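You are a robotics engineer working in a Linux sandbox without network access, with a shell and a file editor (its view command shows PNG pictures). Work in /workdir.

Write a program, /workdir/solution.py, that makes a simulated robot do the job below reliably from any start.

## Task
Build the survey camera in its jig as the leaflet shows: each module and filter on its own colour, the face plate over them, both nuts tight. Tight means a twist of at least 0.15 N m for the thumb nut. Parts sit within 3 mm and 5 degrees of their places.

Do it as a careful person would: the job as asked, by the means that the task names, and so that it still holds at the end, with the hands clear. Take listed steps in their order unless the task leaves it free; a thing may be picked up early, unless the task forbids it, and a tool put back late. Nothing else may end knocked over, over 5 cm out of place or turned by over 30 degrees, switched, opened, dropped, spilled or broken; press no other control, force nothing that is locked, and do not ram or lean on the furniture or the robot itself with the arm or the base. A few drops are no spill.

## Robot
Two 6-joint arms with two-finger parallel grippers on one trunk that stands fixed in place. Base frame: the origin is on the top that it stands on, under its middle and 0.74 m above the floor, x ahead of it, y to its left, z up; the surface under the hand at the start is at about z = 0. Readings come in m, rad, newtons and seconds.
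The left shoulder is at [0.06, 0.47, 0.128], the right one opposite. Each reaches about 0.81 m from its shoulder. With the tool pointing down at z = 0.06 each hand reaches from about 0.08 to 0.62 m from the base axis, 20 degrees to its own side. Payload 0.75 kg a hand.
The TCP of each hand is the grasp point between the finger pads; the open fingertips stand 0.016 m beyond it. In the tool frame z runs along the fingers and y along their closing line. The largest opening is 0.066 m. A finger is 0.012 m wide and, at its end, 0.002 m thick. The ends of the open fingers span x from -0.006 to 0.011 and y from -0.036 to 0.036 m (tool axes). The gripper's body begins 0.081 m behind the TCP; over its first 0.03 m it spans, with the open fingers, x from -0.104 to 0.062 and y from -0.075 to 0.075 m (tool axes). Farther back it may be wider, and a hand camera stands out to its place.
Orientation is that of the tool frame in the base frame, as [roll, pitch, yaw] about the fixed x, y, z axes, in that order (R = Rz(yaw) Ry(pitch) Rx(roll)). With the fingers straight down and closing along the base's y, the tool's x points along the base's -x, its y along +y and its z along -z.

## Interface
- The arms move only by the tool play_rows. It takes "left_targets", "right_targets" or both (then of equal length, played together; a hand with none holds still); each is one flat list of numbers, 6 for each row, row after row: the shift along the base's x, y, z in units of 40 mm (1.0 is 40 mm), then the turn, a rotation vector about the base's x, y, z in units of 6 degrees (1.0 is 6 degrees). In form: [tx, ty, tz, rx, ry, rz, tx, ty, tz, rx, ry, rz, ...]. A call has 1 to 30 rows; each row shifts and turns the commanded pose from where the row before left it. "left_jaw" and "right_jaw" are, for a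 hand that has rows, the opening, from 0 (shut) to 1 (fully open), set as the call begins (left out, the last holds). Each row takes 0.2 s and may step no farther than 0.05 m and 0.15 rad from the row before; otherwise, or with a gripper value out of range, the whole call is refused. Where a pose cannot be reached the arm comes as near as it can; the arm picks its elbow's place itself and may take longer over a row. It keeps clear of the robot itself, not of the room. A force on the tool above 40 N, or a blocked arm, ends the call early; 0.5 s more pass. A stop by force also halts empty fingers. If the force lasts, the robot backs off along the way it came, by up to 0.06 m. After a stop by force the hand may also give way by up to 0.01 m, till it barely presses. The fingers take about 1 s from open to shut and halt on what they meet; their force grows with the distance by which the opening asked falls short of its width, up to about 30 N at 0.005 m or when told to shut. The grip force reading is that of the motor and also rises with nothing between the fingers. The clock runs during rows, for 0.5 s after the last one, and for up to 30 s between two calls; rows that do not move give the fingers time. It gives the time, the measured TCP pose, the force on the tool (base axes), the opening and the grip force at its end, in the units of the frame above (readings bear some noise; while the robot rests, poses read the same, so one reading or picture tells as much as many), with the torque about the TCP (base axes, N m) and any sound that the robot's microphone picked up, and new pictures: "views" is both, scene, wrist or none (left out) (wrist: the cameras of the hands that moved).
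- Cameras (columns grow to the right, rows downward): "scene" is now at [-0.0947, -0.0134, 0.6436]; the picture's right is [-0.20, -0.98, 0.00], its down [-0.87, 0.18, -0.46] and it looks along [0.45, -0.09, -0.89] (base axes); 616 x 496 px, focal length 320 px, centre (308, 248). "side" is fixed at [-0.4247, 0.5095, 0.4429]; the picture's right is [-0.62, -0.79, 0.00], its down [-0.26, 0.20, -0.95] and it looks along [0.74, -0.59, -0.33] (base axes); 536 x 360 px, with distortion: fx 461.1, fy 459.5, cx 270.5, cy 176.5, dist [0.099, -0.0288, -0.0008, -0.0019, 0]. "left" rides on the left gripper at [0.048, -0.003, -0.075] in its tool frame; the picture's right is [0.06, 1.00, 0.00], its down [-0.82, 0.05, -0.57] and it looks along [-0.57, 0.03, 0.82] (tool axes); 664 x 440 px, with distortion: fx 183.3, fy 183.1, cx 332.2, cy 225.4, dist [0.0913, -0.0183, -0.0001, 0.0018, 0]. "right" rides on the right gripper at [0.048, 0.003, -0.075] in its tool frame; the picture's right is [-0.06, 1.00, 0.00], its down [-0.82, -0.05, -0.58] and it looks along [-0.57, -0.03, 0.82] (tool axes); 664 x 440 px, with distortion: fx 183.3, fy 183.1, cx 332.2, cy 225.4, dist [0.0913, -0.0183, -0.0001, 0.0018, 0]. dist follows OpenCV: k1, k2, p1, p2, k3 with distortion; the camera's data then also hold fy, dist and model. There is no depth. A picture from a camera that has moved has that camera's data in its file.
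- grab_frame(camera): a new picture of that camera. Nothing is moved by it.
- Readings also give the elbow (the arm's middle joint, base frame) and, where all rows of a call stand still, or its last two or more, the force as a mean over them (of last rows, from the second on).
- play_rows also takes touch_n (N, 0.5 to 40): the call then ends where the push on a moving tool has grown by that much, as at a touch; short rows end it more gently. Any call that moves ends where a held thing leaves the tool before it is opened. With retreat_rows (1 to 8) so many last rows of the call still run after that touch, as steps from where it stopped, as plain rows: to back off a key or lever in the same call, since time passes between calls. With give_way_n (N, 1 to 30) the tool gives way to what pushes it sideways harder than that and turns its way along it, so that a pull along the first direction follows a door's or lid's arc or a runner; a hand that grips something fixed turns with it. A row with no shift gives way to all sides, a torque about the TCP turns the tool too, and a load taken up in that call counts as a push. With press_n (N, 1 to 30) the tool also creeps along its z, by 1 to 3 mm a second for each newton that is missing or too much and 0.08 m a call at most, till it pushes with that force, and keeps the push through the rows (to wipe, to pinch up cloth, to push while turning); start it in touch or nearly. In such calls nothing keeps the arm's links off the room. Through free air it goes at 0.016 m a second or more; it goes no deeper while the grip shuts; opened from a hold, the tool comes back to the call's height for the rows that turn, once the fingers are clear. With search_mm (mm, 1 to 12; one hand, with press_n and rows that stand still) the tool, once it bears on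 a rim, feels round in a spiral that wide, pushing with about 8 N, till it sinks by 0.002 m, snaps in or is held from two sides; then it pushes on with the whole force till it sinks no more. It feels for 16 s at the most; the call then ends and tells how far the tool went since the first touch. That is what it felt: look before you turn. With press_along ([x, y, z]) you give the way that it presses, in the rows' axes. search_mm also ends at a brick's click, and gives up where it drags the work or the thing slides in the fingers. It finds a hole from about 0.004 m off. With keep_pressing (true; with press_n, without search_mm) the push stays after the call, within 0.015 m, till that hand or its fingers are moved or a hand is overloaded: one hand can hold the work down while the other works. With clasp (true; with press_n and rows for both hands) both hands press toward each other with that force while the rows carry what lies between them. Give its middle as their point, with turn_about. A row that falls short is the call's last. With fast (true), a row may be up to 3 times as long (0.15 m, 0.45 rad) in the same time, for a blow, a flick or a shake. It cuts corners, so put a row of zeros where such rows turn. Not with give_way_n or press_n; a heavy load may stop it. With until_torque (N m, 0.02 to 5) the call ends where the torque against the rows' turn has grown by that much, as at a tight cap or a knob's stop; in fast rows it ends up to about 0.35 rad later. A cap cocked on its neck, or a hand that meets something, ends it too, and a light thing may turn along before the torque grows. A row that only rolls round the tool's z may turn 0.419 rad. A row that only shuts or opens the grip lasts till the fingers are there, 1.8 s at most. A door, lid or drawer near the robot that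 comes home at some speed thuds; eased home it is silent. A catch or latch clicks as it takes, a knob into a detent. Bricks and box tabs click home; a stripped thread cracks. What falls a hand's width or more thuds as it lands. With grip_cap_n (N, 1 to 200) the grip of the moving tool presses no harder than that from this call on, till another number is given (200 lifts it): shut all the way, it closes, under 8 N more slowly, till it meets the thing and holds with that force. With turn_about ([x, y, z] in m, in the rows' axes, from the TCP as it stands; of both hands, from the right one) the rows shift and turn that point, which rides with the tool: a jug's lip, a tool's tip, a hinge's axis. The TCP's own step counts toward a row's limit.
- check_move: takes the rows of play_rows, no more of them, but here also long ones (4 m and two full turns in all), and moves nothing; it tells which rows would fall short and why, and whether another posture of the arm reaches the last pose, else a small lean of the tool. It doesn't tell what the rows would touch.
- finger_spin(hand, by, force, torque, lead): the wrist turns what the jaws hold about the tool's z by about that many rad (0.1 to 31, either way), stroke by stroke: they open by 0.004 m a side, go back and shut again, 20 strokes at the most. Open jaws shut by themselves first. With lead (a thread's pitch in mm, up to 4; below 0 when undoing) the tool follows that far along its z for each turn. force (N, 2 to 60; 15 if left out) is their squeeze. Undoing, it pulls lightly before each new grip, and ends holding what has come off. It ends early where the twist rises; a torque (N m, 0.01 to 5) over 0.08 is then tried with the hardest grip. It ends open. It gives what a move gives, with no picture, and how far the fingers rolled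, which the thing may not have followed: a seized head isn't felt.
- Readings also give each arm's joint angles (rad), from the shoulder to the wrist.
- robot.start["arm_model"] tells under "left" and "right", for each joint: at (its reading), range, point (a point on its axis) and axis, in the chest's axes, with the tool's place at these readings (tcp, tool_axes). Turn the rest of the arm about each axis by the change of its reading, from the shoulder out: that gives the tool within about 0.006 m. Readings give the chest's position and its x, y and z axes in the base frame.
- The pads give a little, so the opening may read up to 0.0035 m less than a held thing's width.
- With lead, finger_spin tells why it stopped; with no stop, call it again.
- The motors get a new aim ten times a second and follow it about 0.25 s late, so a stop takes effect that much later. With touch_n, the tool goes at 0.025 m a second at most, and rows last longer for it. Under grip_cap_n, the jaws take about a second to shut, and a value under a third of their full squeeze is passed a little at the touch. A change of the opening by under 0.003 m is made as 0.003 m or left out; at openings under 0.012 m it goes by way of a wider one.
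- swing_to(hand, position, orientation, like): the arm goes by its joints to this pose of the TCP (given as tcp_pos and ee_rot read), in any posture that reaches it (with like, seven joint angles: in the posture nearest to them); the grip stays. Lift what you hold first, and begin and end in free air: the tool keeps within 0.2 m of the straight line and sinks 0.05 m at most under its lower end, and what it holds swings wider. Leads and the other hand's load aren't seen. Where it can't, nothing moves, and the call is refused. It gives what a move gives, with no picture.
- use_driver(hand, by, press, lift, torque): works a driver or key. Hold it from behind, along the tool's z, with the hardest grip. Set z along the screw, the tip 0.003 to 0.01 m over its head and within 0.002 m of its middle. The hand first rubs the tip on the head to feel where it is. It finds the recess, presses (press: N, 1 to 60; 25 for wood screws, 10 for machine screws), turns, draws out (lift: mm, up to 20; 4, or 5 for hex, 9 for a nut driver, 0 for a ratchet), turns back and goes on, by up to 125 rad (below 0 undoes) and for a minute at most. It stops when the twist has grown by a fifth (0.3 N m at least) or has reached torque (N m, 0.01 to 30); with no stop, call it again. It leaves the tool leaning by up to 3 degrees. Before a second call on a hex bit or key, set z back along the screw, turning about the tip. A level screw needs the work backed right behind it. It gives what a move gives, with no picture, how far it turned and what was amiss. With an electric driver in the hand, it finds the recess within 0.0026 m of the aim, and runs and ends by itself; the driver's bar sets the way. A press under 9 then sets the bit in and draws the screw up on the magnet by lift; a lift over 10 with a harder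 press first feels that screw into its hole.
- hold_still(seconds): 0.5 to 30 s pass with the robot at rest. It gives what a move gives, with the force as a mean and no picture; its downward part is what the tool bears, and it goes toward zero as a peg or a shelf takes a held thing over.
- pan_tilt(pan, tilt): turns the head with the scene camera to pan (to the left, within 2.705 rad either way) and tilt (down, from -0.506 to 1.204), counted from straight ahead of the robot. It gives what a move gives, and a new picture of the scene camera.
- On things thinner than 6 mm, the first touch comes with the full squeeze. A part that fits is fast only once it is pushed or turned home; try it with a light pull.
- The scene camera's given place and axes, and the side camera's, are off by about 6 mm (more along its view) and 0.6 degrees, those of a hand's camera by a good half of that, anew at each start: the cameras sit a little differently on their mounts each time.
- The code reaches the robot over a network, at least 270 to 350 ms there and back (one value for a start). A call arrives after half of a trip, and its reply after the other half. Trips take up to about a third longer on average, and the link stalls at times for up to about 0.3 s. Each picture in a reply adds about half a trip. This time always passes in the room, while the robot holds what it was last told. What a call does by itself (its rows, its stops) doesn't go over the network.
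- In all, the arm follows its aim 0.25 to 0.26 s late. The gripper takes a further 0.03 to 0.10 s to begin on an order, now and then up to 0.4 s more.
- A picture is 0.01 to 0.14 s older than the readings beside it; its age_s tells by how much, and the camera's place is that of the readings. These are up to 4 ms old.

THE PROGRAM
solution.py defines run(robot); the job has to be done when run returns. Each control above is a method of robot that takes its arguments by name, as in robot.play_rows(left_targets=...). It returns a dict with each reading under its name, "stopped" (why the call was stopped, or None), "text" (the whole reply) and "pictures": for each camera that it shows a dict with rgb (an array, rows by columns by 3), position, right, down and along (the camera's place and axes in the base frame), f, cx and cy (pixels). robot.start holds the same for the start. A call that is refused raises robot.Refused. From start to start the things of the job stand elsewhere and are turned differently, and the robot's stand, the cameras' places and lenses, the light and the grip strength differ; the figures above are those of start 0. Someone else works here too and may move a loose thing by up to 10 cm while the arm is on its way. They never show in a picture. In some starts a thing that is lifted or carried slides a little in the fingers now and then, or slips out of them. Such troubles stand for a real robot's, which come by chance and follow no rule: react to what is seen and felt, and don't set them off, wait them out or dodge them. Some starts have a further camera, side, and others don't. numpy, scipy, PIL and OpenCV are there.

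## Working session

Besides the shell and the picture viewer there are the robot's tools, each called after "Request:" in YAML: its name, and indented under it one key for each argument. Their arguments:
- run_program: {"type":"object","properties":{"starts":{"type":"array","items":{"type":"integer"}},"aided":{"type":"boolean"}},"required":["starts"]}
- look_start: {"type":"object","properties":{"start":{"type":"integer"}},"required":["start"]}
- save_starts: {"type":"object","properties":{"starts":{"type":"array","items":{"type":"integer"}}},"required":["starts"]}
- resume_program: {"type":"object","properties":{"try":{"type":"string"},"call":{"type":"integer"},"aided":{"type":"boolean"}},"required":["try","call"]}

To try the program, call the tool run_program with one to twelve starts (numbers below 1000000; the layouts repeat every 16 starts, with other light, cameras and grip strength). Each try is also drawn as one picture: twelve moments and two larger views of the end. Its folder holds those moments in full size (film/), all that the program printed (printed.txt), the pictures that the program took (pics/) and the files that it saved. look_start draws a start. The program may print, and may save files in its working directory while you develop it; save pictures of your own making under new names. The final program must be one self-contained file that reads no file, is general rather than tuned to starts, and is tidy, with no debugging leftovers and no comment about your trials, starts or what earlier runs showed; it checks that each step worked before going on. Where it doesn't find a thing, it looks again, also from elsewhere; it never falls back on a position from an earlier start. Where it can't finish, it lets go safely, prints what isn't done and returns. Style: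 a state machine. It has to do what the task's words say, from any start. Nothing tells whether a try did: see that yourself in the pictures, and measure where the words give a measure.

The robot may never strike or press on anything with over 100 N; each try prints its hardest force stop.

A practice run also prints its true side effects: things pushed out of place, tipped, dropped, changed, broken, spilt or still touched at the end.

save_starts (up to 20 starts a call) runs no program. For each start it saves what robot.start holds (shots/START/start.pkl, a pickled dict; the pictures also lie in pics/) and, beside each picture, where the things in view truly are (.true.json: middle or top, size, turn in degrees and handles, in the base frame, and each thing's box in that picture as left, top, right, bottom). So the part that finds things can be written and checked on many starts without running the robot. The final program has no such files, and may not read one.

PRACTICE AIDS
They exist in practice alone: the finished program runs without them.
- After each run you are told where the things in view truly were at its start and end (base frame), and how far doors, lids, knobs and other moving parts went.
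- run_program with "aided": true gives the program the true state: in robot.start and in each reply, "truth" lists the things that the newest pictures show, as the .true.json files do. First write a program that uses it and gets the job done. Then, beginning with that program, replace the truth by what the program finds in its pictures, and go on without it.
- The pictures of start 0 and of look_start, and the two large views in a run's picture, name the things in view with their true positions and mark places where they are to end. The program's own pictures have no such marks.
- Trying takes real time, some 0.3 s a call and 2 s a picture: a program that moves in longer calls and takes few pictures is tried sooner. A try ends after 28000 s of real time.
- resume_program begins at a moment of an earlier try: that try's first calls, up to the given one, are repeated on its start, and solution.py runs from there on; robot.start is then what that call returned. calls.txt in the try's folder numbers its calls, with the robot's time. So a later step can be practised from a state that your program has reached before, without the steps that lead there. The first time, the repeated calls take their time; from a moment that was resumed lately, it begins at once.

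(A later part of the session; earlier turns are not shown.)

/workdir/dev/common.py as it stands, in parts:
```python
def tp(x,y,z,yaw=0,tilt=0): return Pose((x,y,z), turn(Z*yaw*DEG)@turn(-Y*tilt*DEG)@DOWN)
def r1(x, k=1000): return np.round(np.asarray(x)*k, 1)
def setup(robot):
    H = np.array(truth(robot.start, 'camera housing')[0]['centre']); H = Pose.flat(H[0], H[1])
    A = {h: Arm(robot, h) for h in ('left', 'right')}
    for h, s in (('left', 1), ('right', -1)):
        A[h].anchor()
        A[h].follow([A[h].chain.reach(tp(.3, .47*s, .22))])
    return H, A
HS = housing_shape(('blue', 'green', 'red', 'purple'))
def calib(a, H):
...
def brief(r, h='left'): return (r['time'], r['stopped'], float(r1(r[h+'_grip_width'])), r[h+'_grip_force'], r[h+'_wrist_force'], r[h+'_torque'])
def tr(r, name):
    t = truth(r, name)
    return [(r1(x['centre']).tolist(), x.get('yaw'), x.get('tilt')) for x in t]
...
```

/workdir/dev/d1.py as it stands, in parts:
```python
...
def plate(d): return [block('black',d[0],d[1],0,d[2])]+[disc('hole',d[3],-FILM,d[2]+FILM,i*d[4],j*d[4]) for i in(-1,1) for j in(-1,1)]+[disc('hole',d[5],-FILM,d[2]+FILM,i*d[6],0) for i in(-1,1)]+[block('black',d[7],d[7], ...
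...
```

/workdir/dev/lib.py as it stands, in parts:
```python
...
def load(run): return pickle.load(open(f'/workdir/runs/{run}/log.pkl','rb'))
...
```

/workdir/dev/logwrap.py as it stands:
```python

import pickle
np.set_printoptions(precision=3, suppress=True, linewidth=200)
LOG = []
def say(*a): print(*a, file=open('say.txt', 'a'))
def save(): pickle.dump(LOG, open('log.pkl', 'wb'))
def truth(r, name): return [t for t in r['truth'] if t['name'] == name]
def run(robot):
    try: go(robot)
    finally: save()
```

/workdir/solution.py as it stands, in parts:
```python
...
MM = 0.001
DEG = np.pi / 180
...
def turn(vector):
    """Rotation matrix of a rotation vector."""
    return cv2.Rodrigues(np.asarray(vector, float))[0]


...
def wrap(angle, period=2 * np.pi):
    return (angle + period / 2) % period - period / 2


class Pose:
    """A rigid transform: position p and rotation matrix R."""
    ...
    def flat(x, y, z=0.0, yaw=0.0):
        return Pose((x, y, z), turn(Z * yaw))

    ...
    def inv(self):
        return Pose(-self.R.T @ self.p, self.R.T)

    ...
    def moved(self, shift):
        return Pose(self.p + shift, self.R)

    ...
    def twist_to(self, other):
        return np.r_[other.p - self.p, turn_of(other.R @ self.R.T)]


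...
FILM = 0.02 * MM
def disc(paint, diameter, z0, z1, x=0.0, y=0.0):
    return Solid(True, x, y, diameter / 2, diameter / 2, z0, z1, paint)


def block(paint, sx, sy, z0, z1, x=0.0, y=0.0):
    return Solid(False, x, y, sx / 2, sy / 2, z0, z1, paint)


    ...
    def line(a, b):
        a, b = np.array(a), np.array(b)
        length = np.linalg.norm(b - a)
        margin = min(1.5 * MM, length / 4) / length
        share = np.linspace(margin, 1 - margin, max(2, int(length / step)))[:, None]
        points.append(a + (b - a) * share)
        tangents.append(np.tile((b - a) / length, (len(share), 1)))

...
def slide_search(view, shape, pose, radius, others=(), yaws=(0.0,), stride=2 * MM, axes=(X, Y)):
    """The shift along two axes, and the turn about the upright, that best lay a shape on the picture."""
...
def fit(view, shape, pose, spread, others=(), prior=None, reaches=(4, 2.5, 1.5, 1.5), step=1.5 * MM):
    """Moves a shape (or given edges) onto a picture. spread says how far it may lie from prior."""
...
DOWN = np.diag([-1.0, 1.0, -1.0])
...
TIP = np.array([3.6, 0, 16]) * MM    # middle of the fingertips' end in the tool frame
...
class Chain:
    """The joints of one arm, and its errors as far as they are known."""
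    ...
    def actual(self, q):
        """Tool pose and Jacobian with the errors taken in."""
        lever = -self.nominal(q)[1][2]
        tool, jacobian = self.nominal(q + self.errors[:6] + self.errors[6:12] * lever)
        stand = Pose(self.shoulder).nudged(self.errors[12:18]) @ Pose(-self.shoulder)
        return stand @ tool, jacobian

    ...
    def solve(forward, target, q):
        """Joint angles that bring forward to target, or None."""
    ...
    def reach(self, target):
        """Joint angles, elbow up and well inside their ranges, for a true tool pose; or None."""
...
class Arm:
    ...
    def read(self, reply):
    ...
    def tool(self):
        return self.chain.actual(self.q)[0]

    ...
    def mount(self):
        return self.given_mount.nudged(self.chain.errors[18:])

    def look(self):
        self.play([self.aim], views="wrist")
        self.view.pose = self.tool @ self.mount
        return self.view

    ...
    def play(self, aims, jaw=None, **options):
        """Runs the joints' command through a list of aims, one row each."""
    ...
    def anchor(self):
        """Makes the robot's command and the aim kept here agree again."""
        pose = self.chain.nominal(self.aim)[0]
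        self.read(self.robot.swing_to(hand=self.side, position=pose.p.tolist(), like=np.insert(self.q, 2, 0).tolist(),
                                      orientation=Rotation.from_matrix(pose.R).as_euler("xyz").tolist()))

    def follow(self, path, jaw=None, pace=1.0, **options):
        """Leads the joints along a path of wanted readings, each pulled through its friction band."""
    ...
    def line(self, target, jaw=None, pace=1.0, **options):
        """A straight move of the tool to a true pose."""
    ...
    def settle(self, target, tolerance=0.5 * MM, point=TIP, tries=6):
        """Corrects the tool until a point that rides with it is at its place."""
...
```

View /workdir/view/a.png

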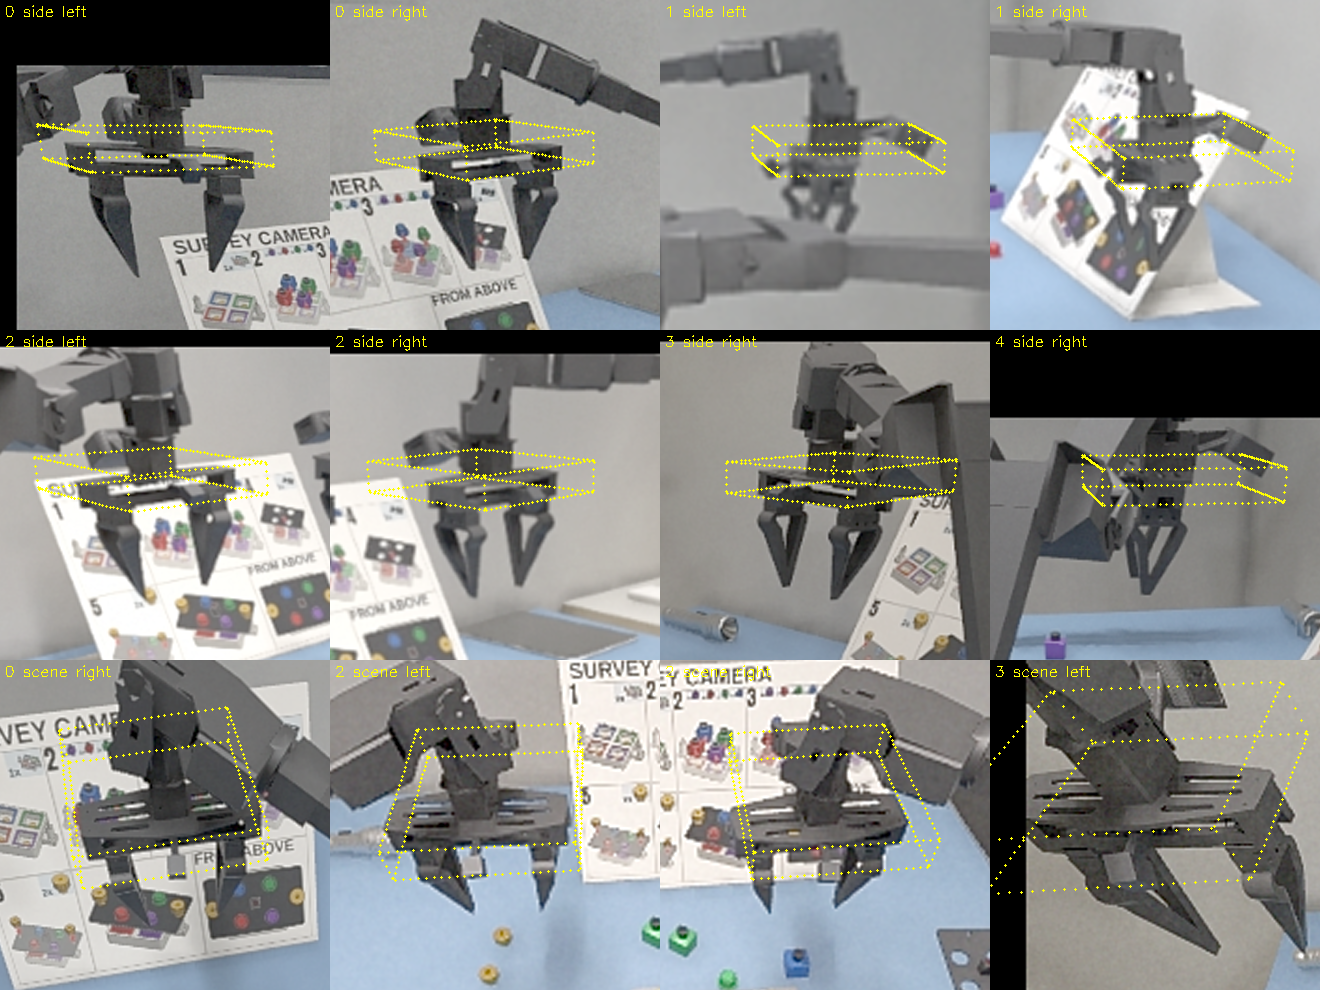

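```bash
cd /workdir && cat > src/c_parts.py <<'E'


COLOURS = ("red", "green", "blue", "purple")
CORNERS = ((1, 1), (1, -1), (-1, 1), (-1, -1))
PITCH = 25 * MM            # pockets lie this far from the housing's middle, along both axes
STUD = 68 * MM             # and the studs this far along its y
RIM = 28.5 * MM            # heights above the table
FLOOR = 16 * MM
POST_TOP = 44.5 * MM
STUD_TOP = 55 * MM
BODY = 26 * MM             # height of a module without its lens barrel
BARREL_TOP = 36.8 * MM
SHEET = 2.8 * MM           # thickness of the face plate
JIG = [block("white", 136 * MM, 178 * MM, 0, 8 * MM), block("white", 118 * MM, 118 * MM, 8 * MM, 18 * MM)]
MAST = [disc("skip", 0.1, 0, 0.02), disc("skip", 0.07, 0, 0.7)]


def housing_shape(frames):
    shape = [block("white", 100 * MM, 100 * MM, 8 * MM, RIM)]
    for (i, j), colour in zip(CORNERS, frames):
        shape.append(block(colour, 39.85 * MM, 39.85 * MM, RIM, RIM + FILM, i * PITCH, j * PITCH))
        shape.append(block("hole", 31.3 * MM, 31.3 * MM, FLOOR, RIM + 2 * FILM, i * PITCH, j * PITCH))
    for side in (-1, 1):
        shape.append(disc("white", 14 * MM, 8 * MM, POST_TOP, 0, side * STUD))
        shape.append(disc("skip", 5 * MM, POST_TOP, STUD_TOP, 0, side * STUD))
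    return shape


def module_shape(colour):
    screws = [disc("white", 3 * MM, BODY, BODY + FILM, i * 11.95 * MM, j * 11.95 * MM) for i, j in CORNERS]
    return [block(colour, 29.2 * MM, 29.2 * MM, 0, BODY), disc("black", 15.6 * MM, BODY, BARREL_TOP), *screws]


def filter_shape(colour):
    return [disc(colour, 28.7 * MM, 0, 2 * MM), disc(colour, 21.85 * MM, 2 * MM, 15.7 * MM),
            disc(colour, 17.9 * MM, 15.7 * MM, 18.3 * MM)]


def plate_shape():
    shape = [block("black", 156 * MM, 92.3 * MM, 0, SHEET), block("black", 14 * MM, 14 * MM, SHEET, 25 * MM),
             disc("red", 10.8 * MM, 25 * MM, 25 * MM + FILM)]
    shape += [disc("hole", 23.65 * MM, -FILM, SHEET + FILM, i * PITCH, j * PITCH) for i, j in CORNERS]
    return shape + [disc("hole", 5.6 * MM, -FILM, SHEET + FILM, i * STUD, 0) for i in (-1, 1)]


def nut_shape():
    return [disc("gold", 23.1 * MM, 9.3 * MM, 21.2 * MM), disc("gold", 14 * MM, 0, 9.3 * MM),
            disc("black", 5.1 * MM, 21.2 * MM, 21.2 * MM + FILM)]


def finger_shape(opening):
    """The two fingers in the tool frame, a little generous; edges that they hide are left out."""
    shape = []
    for back in np.arange(0, 64, 8) * MM:
        far = back + 8 * MM
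        x0, x1 = -2.5 * MM - 0.36 * far, 9.7 * MM + 0.2 * far
        y0, y1 = opening / 2 - 0.5 * MM + 0.09 * back, opening / 2 + 3 * MM + 0.5 * far
        for side in (-1, 1):
            shape.append(block("skip", x1 - x0, y1 - y0, 16 * MM - far, 16.5 * MM - back, (x0 + x1) / 2, side * (y0 + y1) / 2))
    return shape


def hand_points(opening):
    """Points on the outside of the fingers, and on that of the gripper's body, in the tool frame."""
    fingers = [(x, side * y, 16 * MM - back)
               for back in np.array([0, 4, 8, 13, 19, 26, 35, 45, 60, 78]) * MM for side in (-1, 1)
               for x in np.linspace(-1.5 * MM - 0.35 * back, 8.7 * MM + 0.2 * back, 3)
               for y in (opening / 2 + 0.1 * back, opening / 2 + 2.5 * MM + 0.5 * min(back, 0.06))]
    body = [(x, y, z) for z in (-0.081, -0.111, -0.15) for x in np.linspace(-0.104, 0.062, 7) for y in np.linspace(-0.075, 0.075, 7)]
    camera = [(x, y, -0.062) for x in (0.034, 0.064) for y in (-0.016, 0.016)]
    return np.array(fingers), np.array(body + camera)


def clearance(points, scene):
    """How far points stay from a list of (shape, pose); below zero where they are inside."""
    least = 1.0
    for shape, pose in scene:
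        own = pose.inv @ points
        for s in shape:
            if s.paint != "hole" and s.z1 - s.z0 > 2 * FILM:
                across = np.abs(own[:, :2] - (s.x, s.y))
                gaps = [np.hypot(*across.T) - s.hx] if s.round else list((across - (s.hx, s.hy)).T)
                gaps = np.array(gaps + [np.maximum(s.z0 - own[:, 2], own[:, 2] - s.z1)])
                least = min(least, (np.linalg.norm(np.maximum(gaps, 0), axis=0) + np.minimum(gaps.max(0), 0)).min())
    return least
E
cat > dev/e7.py <<'E'
KIND = {'module': (module_shape, .0292, .008, 90), 'filter': (filter_shape, .022, .004, 0), 'plate': (lambda c: plate_shape(), .014, .006, 0), 'nut': (lambda c: nut_shape(), .0235, .003, 0)}
SLOT = dict(zip(('blue', 'green', 'red', 'purple'), CORNERS))
def snap(tag, a): LOG.append((tag, a.side, a.tool.p, a.tool.R, a.mount.p, a.mount.R, a.reply))
def travel(a, T, jaw=None):
    up = a.tool
    if up.p[2] < .1: up.p[2] = .105; a.line(up)
    T = Pose(np.r_[T.p[:2], .105], T.R); q1 = a.chain.reach(T); assert q1 is not None, T.p
    q0 = a.q; p0 = a.tool.p; n = int(max(np.linalg.norm(T.p-p0)/.03, abs(q1[5]-q0[5])/.12, 1))+1; path = []
    for s in np.arange(1, n+1)/n:
        q = q0+(q1-q0)*s; path.append(Chain.solve(a.chain.actual, Pose(p0+(T.p-p0)*s, a.chain.actual(q)[0].R), q))
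    a.follow(path, jaw)
def pick2(a, kind, colour, P, yaw, tilt=0):
    mk, w, low, _ = KIND[kind]; shape = mk(colour)
    R = turn(Z*yaw)@turn(-Y*tilt*DEG)@DOWN; x = .5*MM if kind == 'nut' else 3.6*MM
    low += .005*abs(np.sin(tilt*DEG))
    def at(P, z): return Pose(P.p+Z*z-R@np.array([x, 0, 16*MM]), R)
    travel(a, at(P, .1), w+.018); a.line(at(P, .05)); v = a.look(); snap('pre', a)
    p, sc = slide_search(v, shape, P, .012, [fingers(a)]); f = fit(v, shape, p, [.01, .01, .002, .01, .01, .1], [fingers(a)])
    say('pick', kind, colour, round(sc, 2), round(f.share, 2), f.count, r1(P.twist_to(f.pose)))
    P = Pose.flat(*f.pose.p, f.pose.yaw)
    a.line(at(P, low+.004)); a.line(at(P, low)); a.settle(at(P, low), .8*MM, tries=3); say('  at', r1(at(P, low).twist_to(a.tool)))
    a.play([a.aim]*2, jaw=0); say('  closed', brief(a.reply, a.side))
    held = a.tool.inv@P
    a.line(at(P, .085)); say('  lifted', brief(a.reply, a.side)); assert a.width > w-.004
    return shape, inhand(a, shape, held, [])
def inhand(a, shape, held, others):
    v = a.look(); snap('held', a); others = others+[fingers(a)]
    p, sc = slide_search(v, shape, a.tool@held, .014, others, stride=MM, axes=(a.tool.R[:,0], a.tool.R[:,2]))
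    f = fit(v, shape, p, [.003]*3+[.05, .05, .05], others, reaches=(5,4,3,2,1.5,1.5))
    say('  held', round(sc, 2), round(f.share, 2), f.count, r1((a.tool@held).twist_to(f.pose)), 'sig', r1(np.sqrt(np.diag(np.linalg.inv(f.information+np.eye(6)*1e-3)))))
    return a.tool.inv@f.pose
def rel(a, held, H): P = a.tool@held; return r1(P.p-H.p), r1(P.R[:2,2])
def goalpose(G, held, yaw, period):
    # the part's yaw that brings the tool's yaw nearest to the one asked
    off = wrap(yaw-((G@held.inv).yaw-np.pi))
    return Pose(G.p, turn(Z*(off if period == 0 else np.round(off/period)*period))@G.R)
def look_housing(a, H, built, extra):
    v = a.look(); snap('hover', a)
    shape = list(HS)
    f = fit(v, shape, H, [.002]*3+[.004]*2+[.01], built+extra+[fingers(a)]); say('  housing', round(f.share, 2), f.count, r1(H.twist_to(f.pose)))
    return f.pose if f.count > 60 else H
def go(robot):
    H, A = setup(robot)
    for h in A: calib(A[h], H); travel(A[h], tp(.3, .47 if h == 'left' else -.47, .1)); A[h].line(A[h].tool.moved(Z*.1))
    pickle.dump({h: (A[h].chain.errors, A[h].friction.state, A[h].given_mount.p, A[h].given_mount.R) for h in A}, open('cal.pkl', 'wb'))
    built = []; mods = {}; last = [None]
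    def arm(h):
        if last[0] and last[0] != h:
            b = A[last[0]]; travel(b, tp(.3, .47 if b.side == 'left' else -.47, .1)); b.line(b.tool.moved(Z*.1))
        last[0] = h; return A[h]
    T0 = {t['name']+(str(k) if 'nut' in t['name'] else ''): t for k, t in enumerate(robot.start['truth'])}
    def start(name): t = T0[name]; return Pose.flat(*t['centre'][:2], 0, t['yaw']*DEG)
    for colour in ('green', 'purple', 'red', 'blue'):
        a = arm('left'); name = colour+' camera module'; P = start(name); yaw = wrap(P.yaw, 90*DEG)
        if colour == 'blue': yaw -= 90*DEG
        shape, held = pick2(a, 'module', colour, P, yaw); i, j = SLOT[colour]
        G = goalpose(Pose.flat(i*PITCH, j*PITCH, FLOOR), held, -90*DEG if j < 0 else 0, 90*DEG)
        def over(Hc, z): return (Hc@G).moved(Z*z)@held.inv
        travel(a, over(H, .05)); a.line(over(H, .022)); Hc = look_housing(a, H, built, [(shape, a.tool@held)]); held = inhand(a, shape, held, built+[(HS, Hc)])
        a.line(over(Hc, .016)); a.settle(over(Hc, .016), .6*MM, held.p, 3); say('  hover', rel(a, held, Hc))
        z = max(0, RIM+.0015-(over(Hc, 0)@TIP)[2]); a.line(over(Hc, z), pace=.15); a.look(); say('  down', z, rel(a, held, Hc), tr(a.reply, name))
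        a.play([a.aim]*2, jaw=.038); a.line(a.tool.moved(Z*.045)); v = a.look(); snap('after', a)
        f = fit(v, shape, Hc@G, [.002]*3+[.05]*3, built+[(HS, Hc), fingers(a)]); say('  after', round(f.share, 2), f.count, r1((Hc@G).twist_to(f.pose)), tr(a.reply, name), tr(a.reply, 'camera housing'))
        built.append((shape, f.pose)); mods[colour] = (shape, Hc.inv@f.pose)
    for colour, h, pyaw, tilt, gyaw in (('red', 'left', -50, 0, -50), ('blue', 'right', 55, 10, 65), ('green', 'right', 40, 0, 40), ('purple', 'right', 50, 0, 90)):
        a = arm(h); name = colour+' lens filter'
        shape, held = pick2(a, 'filter', colour, start(name), pyaw*DEG, tilt)
        M = H@mods[colour][1]; G = goalpose(Pose.flat(*M.p[:2], M.p[2]+BODY), held, gyaw*DEG, 0)
        def over(z): return G.moved(Z*z)@held.inv
        travel(a, over(.05)); a.line(over(.038)); Hc = look_housing(a, H, built, [(shape, a.tool@held)]); rest = [b for b in built if b[0] is not mods[colour][0]]
        f = fit(a.view, mods[colour][0], Hc@mods[colour][1], [.001]*3+[.01, .01, .03], rest+[(HS, Hc), fingers(a), (shape, a.tool@held)]); say('  module', round(f.share, 2), f.count, r1(M.twist_to(f.pose)))
        held = inhand(a, shape, held, built+[(HS, Hc)]); G.p = f.pose@(Z*BODY)
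        a.line(over(.016)); a.settle(over(.016), .5*MM, held.p, 4); a.look(); snap('low', a); say('  hover', rel(a, held, G), tr(a.reply, name), tr(a.reply, colour+' camera module'))
        a.line(over(-.002), pace=.15); a.look(); snap('down', a); say('  down', rel(a, held, G), tr(a.reply, name), brief(a.reply, h))
        a.play([a.aim]*2, jaw=.032); a.line(a.tool.moved(Z*.04)); v = a.look(); snap('after', a)
        f = fit(v, shape, G, [.002]*3+[.05]*3, built+[(HS, Hc), fingers(a)]); say('  after', round(f.share, 2), f.count, r1(G.twist_to(f.pose)), tr(a.reply, name), tr(a.reply, 'camera housing'))
        built.append((shape, Pose(G.p)))
    a = arm('right'); name = 'face plate'; P = start(name)
    shape, held = pick2(a, 'plate', None, P, wrap(P.yaw, 180*DEG))
    G = goalpose(Pose.flat(0, 0, POST_TOP, 90*DEG), held, 90*DEG, 180*DEG)
    def over(Hc, z): return (Hc@G).moved(Z*z)@held.inv
    travel(a, over(H, .05)); a.line(over(H, .03)); held = inhand(a, shape, held, built+[(HS, H)]); Hc = Pose(Hc.p, Hc.R)
    a.line(over(Hc, .021)); a.settle(over(Hc, .021), .5*MM, held.p, 4); a.look(); snap('low', a); say('  hover', rel(a, held, Hc), tr(a.reply, name))
    a.line(over(Hc, -.002), pace=.15); a.look(); snap('down', a); say('  down', rel(a, held, Hc), tr(a.reply, name), brief(a.reply, a.side))
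    a.play([a.aim]*2, jaw=.024); a.line(a.tool.moved(Z*.04)); v = a.look(); snap('after', a)
    f = fit(v, shape, Hc@G, [.002]*3+[.05]*3, built+[(HS, Hc), fingers(a)]); say('  after', round(f.share, 2), f.count, r1((Hc@G).twist_to(f.pose)), tr(a.reply, name), tr(a.reply, 'camera housing'))
    built.append((shape, f.pose)); plate = (shape, f.pose)
    for name, side in zip([k for k in T0 if 'nut' in k], (-1, 1)):
        a = arm('left'); shape, held = pick2(a, 'nut', None, start(name), -60*DEG)
        G = goalpose(Pose.flat(H.p[0], H.p[1]+side*STUD, STUD_TOP), held, -70*DEG, 0)
        def over(z): return G.moved(Z*z)@held.inv
        travel(a, over(.05)); a.line(over(.025)); held = inhand(a, shape, held, built+[(HS, H)])
        f = fit(a.view, *plate, [.002]*3+[.004, .004, .01], built[:-1]+[(HS, H), fingers(a), (shape, a.tool@held)]); say('  plate', round(f.share, 2), f.count, r1(plate[1].twist_to(f.pose)))
        G.p[:2] = min((f.pose@(X*s*STUD) for s in (-1, 1)), key=lambda p: np.linalg.norm(p-G.p))[:2]
        a.line(over(.004)); a.settle(over(.004), .5*MM, held.p, 4); a.look(); snap('low', a); say('  hover', rel(a, held, G), tr(a.reply, 'thumb nut'))
        a.line(over(-.006), pace=.15); a.look(); snap('down', a); say('  down', rel(a, held, G), tr(a.reply, 'thumb nut'), brief(a.reply))
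        for k in range(5):
            a.read(robot.finger_spin(hand='left', by=6.28, lead=1.5, torque=.3)); say('  spin', rel(a, held, G), brief(a.reply), [x for x in a.reply['text'].split('\n') if not x.startswith(('left_', 'right_', 'chest', 'head', 'time'))])
            r = robot.grab_frame(camera='left'); say('     ', tr(r, 'thumb nut'))
            if a.reply['stopped']: break
        a.aim = a.q.copy(); a.line(a.tool.moved(Z*.04), jaw=.036); a.anchor(); a.look(); snap('after', a)
        say('  after', tr(a.reply, 'thumb nut'), tr(a.reply, 'camera housing'))
E
cat src/[a-e]_*.py dev/logwrap.py dev/common.py dev/e7.py > solution.py; python3 -m pyflakes solution.py 2>/dev/null | head
```

```text
(no output)
```

Request:
run_program:
  starts: [20]
  aided: true

```text
start 20: the program ran to its end; ended at 847 s after 298 calls; force stops 0; side effects: none; picture: runs/012_start20/film.png
truly, at the start (base frame, m): blue camera module middle [0.136, 0.086, 0.02], turned -6.0 degrees; blue lens filter middle [0.402, -0.002, 0.009], turned 34.0 degrees; green camera module middle [0.237, 0.265, 0.02], turned -104.0 degrees; green lens filter middle [0.458, -0.156, 0.009], turned 167.0 degrees; red camera module middle [0.321, 0.255, 0.02], turned 106.0 degrees; red lens filter middle [0.441, 0.071, 0.009], turned -166.0 degrees; purple camera module middle [0.233, 0.421, 0.02], turned -101.0 degrees; purple lens filter middle [0.311, -0.143, 0.009], turned 89.0 degrees; face plate middle [0.253, -0.362, 0.013], turned 11.0 degrees; thumb nut middle [0.284, 0.202, 0.011], turned 61.0 degrees; thumb nut middle [0.158, 0.188, 0.011], turned 167.0 degrees; camera housing middle [0.288, 0.02, 0.032], turned -90.0 degrees; leaflet middle [0.626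, -0.002, 0.133], turned -84.0 degrees; torch middle [0.663, 0.54, 0.022], turned -94.0 degrees
truly, at the end (base frame, m): blue camera module middle [0.312, 0.044, 0.036], turned 90.0 degrees; blue lens filter middle [0.312, 0.044, 0.052], turned 45.0 degrees; green camera module middle [0.312, -0.006, 0.036], turned 180.0 degrees; green lens filter middle [0.313, -0.005, 0.052], turned 167.0 degrees; red camera module middle [0.263, 0.045, 0.036], turned 90.0 degrees; red lens filter middle [0.263, 0.044, 0.052], turned -165.0 degrees; purple camera module middle [0.263, -0.005, 0.036], turned 180.0 degrees; purple lens filter middle [0.263, -0.005, 0.052], turned 129.0 degrees; face plate middle [0.287, 0.02, 0.059], turned 90.0 degrees; thumb nut middle [0.269, -0.154, 0.011], turned 23.0 degrees; thumb nut middle [0.288, 0.088, 0.062], turned 7.0 degrees; camera housing middle [0.288, 0.02, 0.032], turned -90.0 degrees; leaflet middle [0.626, -0.002, 0.133], turned -84.0 degrees; tablet computer middle [0.663, -0.5, 0.004], turned -86.0 degrees
```

```bash
cd /workdir; tail -n +13 runs/012_start20/say.txt | cut -c1-330
```

```text
pick module green 0.7 0.86 146 [ 1.8  0.8  0.9  8.7 -2.  -6.8]
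  at [-0.5  0.  -1.1  0.5  0.5  0.3]
  closed (86.5, None, 28.6, 33.6, [4.3, -5.7, 3.9], [0.29, 0.34, 0.08])
  lifted (89.0, None, 28.6, 33.1, [1.6, -0.3, -0.2], [0.17, 0.24, 0.01])
  held 0.74 0.9 116 [ 0.7  0.  -1.1  4.7  2.5  3.6] sig [0.1 0.1 0.1 3.2 2.8 3.6]
  housing 0.88 421 [-0.2  0.  -0.1  1.1 -0.1 -0.2]
  held 0.75 0.85 94 [-0.7  0.2  0.3 -3.7 22.3  0.6] sig [0.1 0.1 0.1 2.8 4.8 3.8]
  hover (array([ 24.1, -23.7,  30.9]), array([ 2. , -4.5]))
  down 0.0063509058741360175 (array([ 24.9, -25. ,  25.6]), array([-1.9,  1. ])) [([313.0, -5.0, 45.0], -180.0, 1)]
  after 0.86 73 [-0.6  0.5  1.3  2.1  2.   5.4] [([313.0, -5.0, 36.0], -180.0, 0)] [([288.0, 20.0, 32.0], -90.0, 0)]
pick module purple 0.66 0.94 155 [2.5 0.6 0.9 9.3 2.8 6.2]
  at [ 0.1  0.2  0.4 -5.3  1.   0.7]
  closed (131.6, None, 28.6, 32.8, [2.7, -1.2, 0.1], [0.16, 0.17, 0.01])
  lifted (134.0, None, 28.6, 33.6, [-3.3, -0.1, -3.0], [-0.04, -0.06, -0.01])
  held 0.71 0.84 114 [ 0.9  0.2 -0.7  2.7  2.   0.6] sig [0.1 0.1 0.1 3.1 2.9 4.2]
  housing 0.9 400 [-0.3  0.4 -0.2  0.7  0.5  4.7]
  held 0.7 0.78 102 [ 0.3  0.5  0.7 -2.3 -8.5  2.9] sig [0.1 0.1 0.1 3.  3.4 3.5]
  hover (array([-25.3, -24.5,  31.4]), array([ 2.6, -2.6]))
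  down 0.005661916980283364 (array([-25. , -24.4,  20.8]), array([ 2.4, -5.8])) [([263.0, -5.0, 40.0], -180.0, 1)]
  after 0.91 77 [-0.8  1.   1.2  3.8  5.3 -3.9] [([263.0, -4.0, 36.0], -180.0, 0)] [([288.0, 20.0, 32.0], -90.0, 0)]
pick module red 0.82 0.93 155 [ 1.5 -0.6  0.5 -5.2  2.2 -6.5]
  at [-1.  -0.1 -0.4  0.   2.1  0.3]
  closed (183.2, None, 28.6, 32.9, [5.2, -5.0, -0.3], [0.16, 0.09, -0.02])
  lifted (185.6, None, 28.6, 32.8, [0.2, 0.4, -4.1], [-0.23, -0.16, -0.01])
  held 0.78 0.93 121 [ 0.   0.5 -1.  -1.2  4.2  8.2] sig [0.1 0.1 0.1 3.  2.6 3.4]
  housing 0.93 201 [-0.1  0.5  0.   1.4  0.1  3.2]
  held 0.82 0.85 91 [-0.2 -0.2  0.4 -4.3 -1.2  5.7] sig [0.1 0.1 0.1 4.5 2.6 3.7]
  hover (array([-25.6,  25. ,  31.7]), array([ 0.1, -0.8]))
  down 0.005744001934066257 (array([-24.7,  23.6,  22. ]), array([0.1, 2.2])) [([263.0, 44.0, 42.0], 90.0, 0)]
  after 0.91 86 [  1.6  -1.2  -0.7 -10.9 -26.   -6.9] [([263.0, 44.0, 36.0], 90.0, 0)] [([288.0, 20.0, 32.0], -90.0, 0)]
pick module blue 0.71 0.79 134 [ 0.9  0.6  1.2 -2.4 -8.   5.7]
  at [ 0.4 -0.4  0.2 -2.   2.8 -1.3]
  closed (224.4, None, 28.6, 33.1, [1.0, -3.9, 0.6], [0.29, 0.12, 0.03])
  lifted (226.8, None, 28.6, 32.7, [0.4, 5.0, -3.6], [-0.28, 0.02, -0.05])
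  held 0.64 0.88 121 [ 0.7 -0.6 -1.5  5.8  5.4 -6.4] sig [0.1 0.1 0.1 2.9 3.  3.4]
  housing 0.91 243 [ 0.4 -0.4  0.1  1.8 -0.3  3.8]
  held 0.8 0.83 94 [-0.1 -0.3 -0.  -9.7  3.5  3.7] sig [0.1 0.2 0.1 5.1 2.7 4.2]
  hover (array([24.8, 25.3, 31.2]), array([ 3.4, -5. ]))
  down 0.004040457410546074 (array([24.8, 25.8, 20.1]), array([-2.9, -2.3])) [([313.0, 46.0, 40.0], 91.0, 1)]
  after 0.72 79 [ 0.4  1.5  0.1 14.2 -2.4  4.1] [([313.0, 46.0, 36.0], 90.0, 0)] [([288.0, 20.0, 32.0], -90.0, 0)]
pick filter red 0.97 1.0 60 [ 0.4 -1.3 -0.9  2.2  0.8  0. ]
  at [ 0.3 -0.7 -0.2 -1.2  0.2 -3.4]
  closed (273.1, None, 27.5, 33.0, [7.5, -8.4, 0.2], [0.16, 0.18, 0.0])
  lifted (275.7, None, 27.5, 32.5, [-6.6, 7.7, -5.0], [-0.28, -0.16, -0.02])
  held 0.99 1.0 41 [ 0.1 -0.2 -0.2 -0.4  4.7  0. ] sig [    0.1     0.1     0.2   330.2   175.1 31620.3]
  housing 0.97 146 [ 0.3  0.3 -0.1  0.9  0.2  7.1]
  module 0.89 54 [ -1.1  -0.3   1.3 -35.7   8.9  -0. ]
  held 0.98 0.82 27 [ -0.3   0.4   2.  -94.1 -78.7  -0.5] sig [    0.1     0.1     0.5  1592.   1307.1 31555.3]
  hover (array([-0.6, -1. , 15.5]), array([-0.1,  5. ])) [([263.0, 43.0, 67.0], -166.0, 7)] [([263.0, 45.0, 36.0], 90.0, 0)]
  down (array([ 0.3, -1. ,  1.8]), array([-1.5, -1.5])) [([263.0, 44.0, 53.0], -165.0, 2)] (300.5, None, 27.5, 32.9, [-0.7, 1.4, 3.3], [0.08, -0.09, -0.01])
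  after 1.0 6 [ 0.3 -0.2 -0.2  2.8 -4.8  0. ] [([263.0, 44.0, 52.0], -165.0, 0)] [([288.0, 20.0, 32.0], -90.0, 0)]
pick filter blue 0.85 0.94 58 [-0.   0.3  0.9  3.3 -0.7 -0.1]
  at [ 0.9  1.2  1.9  4.2 -3.3 -1.1]
  closed (334.2, None, 20.7, 32.9, [3.4, 5.2, 0.6], [-0.22, 0.17, -0.03])
  lifted (336.6, None, 20.7, 33.4, [0.6, 1.0, -2.6], [0.19, -0.05, 0.01])
  held 0.83 1.0 39 [ 0.7  0.8 -0.5 10.3 -9.7  0.1] sig [    0.1     0.1     0.2    27.2   199.5 31621.7]
  housing 0.92 262 [-0.1  0.2 -0.1 -1.2 -0.5  6.2]
  module 0.96 50 [-0.4 -0.4  0.5  8.2  0.3  5. ]
  held 0.9 1.0 31 [  0.1   0.    0.2  18.1 -15.7  -0. ] sig [    0.1     0.1     0.2   492.    608.7 31612.3]
  hover (array([-0.2,  0.4, 16.3]), array([-0.2, -0.8])) [([313.0, 47.0, 68.0], 44.0, 2)] [([313.0, 46.0, 36.0], 90.0, 0)]
  down (array([0.3, 1.1, 1.2]), array([-1. ,  1.3])) [([314.0, 47.0, 53.0], 44.0, 2)] (359.6, None, 20.7, 33.1, [-0.7, -2.5, 0.5], [0.16, -0.06, 0.05])
  after 1.0 13 [ 0.1  0.   0.7  5.6 -1.8 -0. ] [([313.0, 46.0, 52.0], 46.0, 0)] [([288.0, 20.0, 32.0], -90.0, 0)]
pick filter green 0.94 0.98 58 [ 1.5  0.3  1.6 -5.7  1.5 -0.1]
  at [ 1.3  0.1  1.3  1.4 -1.4 -0. ]
  closed (382.7, None, 20.7, 32.9, [1.3, 1.3, 0.8], [-0.24, 0.21, 0.01])
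  lifted (385.2, None, 20.7, 33.0, [-1.4, -1.2, -2.9], [0.17, -0.24, 0.01])
  held 0.92 1.0 36 [ 0.9 -0.2 -1.3 -4.9 15.2 -0. ] sig [    0.      0.      0.9   453.9   239.2 31618.5]
  housing 0.89 271 [ 0.4  0.3  0.  -0.7  0.8  6.3]
  module 1.0 33 [ 0.3  0.  -0.2  5.2  1.7  4.7]
  held 0.93 1.0 24 [ -0.   -0.1  -0.1 -30.7  -1.6   0.1] sig [    0.1     0.1     0.7    63.5  1031.7 31605.8]
  hover (array([ 0. , -0.2, 14.4]), array([1.8, 1.5])) [([313.0, -5.0, 67.0], 167.0, 2)] [([313.0, -5.0, 36.0], -179.0, 0)]
  down (array([ 0.6, -0.4,  0. ]), array([0.7, 0.2])) [([313.0, -5.0, 53.0], 167.0, 2)] (408.7, None, 20.7, 32.9, [-3.0, -5.6, -2.9], [0.29, -0.04, 0.0])
  after 1.0 12 [  0.5  -0.9   1.5 -19.3 -40.7  -0.1] [([313.0, -5.0, 52.0], 167.0, 0)] [([288.0, 20.0, 32.0], -90.0, 0)]
pick filter purple 0.91 0.98 58 [ 1.2 -0.4  1.4  1.1 -3.7  0. ]
  at [ 0.5  0.4  0.4 -1.1  1.8  4.3]
  closed (425.4, None, 20.7, 32.7, [4.7, 6.7, -0.2], [-0.18, 0.16, -0.03])
  lifted (428.2, None, 20.7, 33.2, [1.0, 0.4, -0.1], [-0.06, 0.03, -0.03])
  held 0.92 0.94 31 [  0.1  -0.   -1.8 -11.8  29.    0.6] sig [    0.1     0.1     1.6  1105.1  1445.2 31570.4]
  housing 0.95 134 [ 0.2 -0.   0.   0.4  1.3  6.2]
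  module 0.95 36 [ 0.6 -0.3 -1.2  9.5  0.8  6.1]
  held 0.98 0.9 19 [  0.2  -0.4   1.4   3.3 -34.1   0.1] sig [    0.1     0.1     1.8   228.3    70.  31622.2]
  hover (array([ 1. ,  0.8, 16.2]), array([-4. , -4.8])) [([264.0, -3.0, 67.0], 129.0, 2)] [([263.0, -5.0, 36.0], -179.0, 0)]
  down (array([1. , 2.7, 6.7]), array([ -7.8, -16.4])) [([264.0, -2.0, 59.0], 134.0, 17)] (451.7, None, 20.7, 32.7, [-2.2, -5.8, -0.1], [0.33, 0.01, -0.03])
  after 0.9 9 [ 0.4  0.8 -1.  22.2 32.4 -0.5] [([264.0, -5.0, 52.0], 129.0, 0)] [([288.0, 20.0, 32.0], -90.0, 0)]
pick plate None 0.81 0.98 326 [  2.6  -0.7   0.4  -1.   -5.  -11.1]
  at [-0.4 -0.4  0.9 -1.5  2.   0. ]
  closed (470.2, None, 15.0, 32.8, [3.6, 3.2, -0.4], [-0.19, -0.06, -0.02])
  lifted (472.7, None, 15.0, 33.0, [-4.5, -1.7, -2.4], [0.21, -0.14, -0.03])
  held 0.72 0.96 217 [ 0.3 -0.6  0.2  1.6 -5.   2.3] sig [0.  0.  0.  1.7 0.8 0.9]
  held 0.9 0.92 198 [-0.  -0.  -0.  -0.6  0.1  1.5] sig [0.  0.  0.  0.8 1.5 1. ]
  hover (array([-0.2,  0.1, 64.6]), array([ 2.7, -1.1])) [([288.0, 21.0, 78.0], 90.0, 0)]
  down (array([-0. ,  0.7, 45.1]), array([ 0.6, -4.6])) [([288.0, 21.0, 59.0], 90.0, 0)] (494.6, None, 15.0, 32.8, [-0.9, -1.0, -1.4], [-0.05, -0.04, -0.02])
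  after 0.87 205 [ 0.1  0.9  0.3  3.7 -3.3 -1.2] [([288.0, 21.0, 59.0], 90.0, 0)] [([288.0, 20.0, 32.0], -90.0, 0)]
pick nut None 0.87 0.71 41 [ 1.6  0.5  1.3  6.1 -0.3  3.2]
  at [-0.6  0.1 -0.6 -2.4  2.2  1.1]
  closed (520.2, None, 22.8, 33.0, [2.2, -2.4, 1.2], [-0.09, -0.02, 0.0])
  lifted (522.9, None, 22.8, 32.7, [1.8, -2.2, 2.0], [0.22, 0.27, 0.01])
  held 0.88 0.93 40 [ 0.  -0.  -1.  10.4  9.5  0. ] sig [    0.1     0.1     0.1   151.6   186.4 31621.7]
  held 0.97 1.0 40 [ 0.1  0.2  0.1  8.7 -5.4 -0.1] sig [    0.1     0.1     0.1   108.2   633.6 31616. ]
  plate 0.91 179 [-0.5  0.2  0.2 -4.   1.   2.4]
  hover (array([-1.1,  1.3,  0.3]), array([3.1, 0. ])) [([288.0, -47.0, 65.0], 51.0, 6), ([158.0, 188.0, 11.0], 167.0, 0)]
  down (array([-0.4,  0.1,  0.5]), array([-0.7,  4.7])) [([289.0, -48.0, 66.0], 51.0, 0), ([158.0, 188.0, 11.0], 167.0, 0)] (544.5, None, 22.8, 33.4, [-4.4, 12.7, -2.4], [-0.03, 0.03, 0.02])
  spin (array([-0.7, -6. , 10.6]), array([-24.4,  60.1])) (572.8, 'the grip shut on nothing', 0.0, 26.2, [-0.4, 2.0, -0.9], [-0.05, -0.07, 0.03]) ['fingers rolled: 2.618', 'strokes: 2', 'stopped: the grip shut on nothing']
      [([269.0, -154.0, 11.0], 23.0, 64), ([158.0, 188.0, 11.0], 167.0, 0)]
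  after [([269.0, -154.0, 11.0], 23.0, 64), ([158.0, 188.0, 11.0], 167.0, 0)] [([288.0, 20.0, 32.0], -90.0, 0)]
pick nut None 0.93 0.84 49 [1.  1.3 0.7 5.9 1.5 0.9]
  at [-0.4  0.3 -0.4  2.  -2.   1.1]
  closed (598.1, None, 22.1, 33.5, [0.4, -0.8, -1.1], [0.15, 0.1, 0.04])
  lifted (600.7, None, 22.1, 32.5, [1.2, -0.1, -1.1], [0.28, 0.1, -0.01])
  held 0.89 0.9 37 [-0.2 -0.4 -0.9  6.9 10.5 -0. ] sig [    0.2     0.1     0.1   375.7   134.1 31620.1]
  held 0.93 0.95 38 [-0.4  0.6  1.  -3.1  5.9  0.1] sig [    0.2     0.1     0.1   341.6   146.3 31620.5]
  plate 0.72 127 [ 0.5 -1.3  0.7 -4.1  1.8  3.3]
  hover (array([-0. ,  0.4,  4. ]), array([ 0.9, -0.6])) [([269.0, -154.0, 11.0], 23.0, 64), ([288.0, 87.0, 69.0], 157.0, 1)]
  down (array([ 0.5,  0.6, -0.3]), array([-1.7,  2.2])) [([269.0, -154.0, 11.0], 23.0, 64), ([289.0, 88.0, 65.0], 157.0, 0)] (618.4, None, 22.1, 33.2, [-0.9, 0.5, 4.4], [0.24, -0.03, 0.04])
  spin (array([ 2. , -2.6, -2.7]), array([-5.2, 14.7])) (677.1, None, 66.0, 0.0, [1.4, -1.6, 3.6], [0.18, 0.16, 0.08]) ['fingers rolled: 6.283', 'strokes: 4']
      [([269.0, -154.0, 11.0], 23.0, 64), ([288.0, 88.0, 64.0], 159.0, 0)]
  spin (array([ 0.4, -3.2, -5.7]), array([-3.8, 16.8])) (729.4, None, 66.0, 0.0, [2.5, -4.5, 2.4], [0.28, 0.08, -0.05]) ['fingers rolled: 6.283', 'strokes: 4']
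      [([269.0, -154.0, 11.0], 23.0, 64), ([287.0, 88.0, 63.0], 158.0, 0)]
  spin (array([ 2.2, -6.5, -8.3]), array([-4.7, 17.4])) (803.2, None, 66.0, 0.0, [-3.1, 4.5, 1.0], [-0.23, -0.17, -0.04]) ['fingers rolled: 6.283', 'strokes: 6']
      [([269.0, -154.0, 11.0], 23.0, 64), ([287.0, 88.0, 62.0], 161.0, 0)]
  spin (array([ 0.7,  0.1, -3.6]), array([-25.8,   5. ])) (841.5, 'the arm has no room for the strokes', 22.8, 12.8, [-0.8, 1.8, -0.3], [-0.07, -0.09, 0.05]) ['fingers rolled: 2.688', 'strokes: 5', 'stopped: the arm has no room for the strokes']
      [([269.0, -154.0, 11.0], 23.0, 64), ([288.0, 88.0, 62.0], 7.0, 0)]
  after [([269.0, -154.0, 11.0], 23.0, 64), ([288.0, 88.0, 62.0], 7.0, 0)] [([288.0, 20.0, 32.0], -90.0, 0)]
```

```bash
cd /workdir && ls runs/012_start20; ls -la --time-style=full-iso runs/012_start20/pics | awk 'NR==4||NR==20{print $7,$9} END{print $7,$9}'; stat -c '%y' solution.py; awk '$2>515 && $2<680' runs/012_start20/calls.txt | tr '\n' ';'; python3 -c "
import pickle;print(pickle.load(open('runs/012_start20/cal.pkl','rb'))['left'][0])"; f=$(ls runs/012_start20/pics/*.png | tail -n 34 | xargs -n1 basename | sed 's/.png//' | sed -n '1p;2p;3p;4p;9p;10p;11p;12p;13p;15p;16p;17p;18p;19p;22p;34p'); python3 dev/mont.py runs/012_start20/pics $f -c 4 -r 202,30,462,250 -s 1.3 -o view/a.png
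```

```text
cal.pkl
calls.txt
film
film.png
log.pkl
pics
printed.txt
say.txt
solution.py
00:00:00.000000000 000_left.json
00:00:00.000000000 023_right.json
00:00:00.000000000 349_left.png
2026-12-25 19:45:58.123722916 +0000
247 516.7 s play_rows;248 518.6 s play_rows;249 520.2 s play_rows;250 522.9 s play_rows;251 524.0 s play_rows;252 527.6 s play_rows;253 529.5 s play_rows;254 530.5 s play_rows;255 532.7 s play_rows;256 534.5 s play_rows;257 536.4 s play_rows;258 538.2 s play_rows;259 540.0 s play_rows;260 541.1 s play_rows;261 543.5 s play_rows;262 544.5 s play_rows;263 572.8 s finger_spin;264 573.1 s grab_frame;265 575.6 s play_rows;266 576.7 s swing_to;267 577.7 s play_rows;268 583.9 s play_rows;269 585.9 s play_rows;270 586.9 s play_rows;271 589.1 s play_rows;272 591.0 s play_rows;273 592.9 s play_rows;274 594.7 s play_rows;275 596.5 s play_rows;276 598.1 s play_rows;277 600.7 s play_rows;278 601.7 s play_rows;279 604.8 s play_rows;280 606.6 s play_rows;281 607.7 s play_rows;282 610.1 s play_rows;283 612.0 s play_rows;284 613.8 s play_rows;285 614.8 s play_rows;286 617.4 s play_rows;287 618.4 s play_rows;288 677.1 s finger_spin;289 677.5 s grab_frame;[-5.55403885e-03 -1.82656325e-03  3.65009456e-03  3.96102692e-02
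  2.36276354e-02  8.59067826e-03  0.00000000e+00 -5.64036110e-03
  9.14270330e-04 -1.89221485e-04 -6.39092086e-04  1.08126469e-07
  8.91836122e-03  3.31960011e-03 -1.25698042e-04 -7.29178007e-04
  1.65283113e-03  3.47538652e-04  7.83416647e-04 -1.86062262e-03
  3.87390156e-03  8.86990228e-04 -6.62780260e-03 -4.51017920e-03]
```

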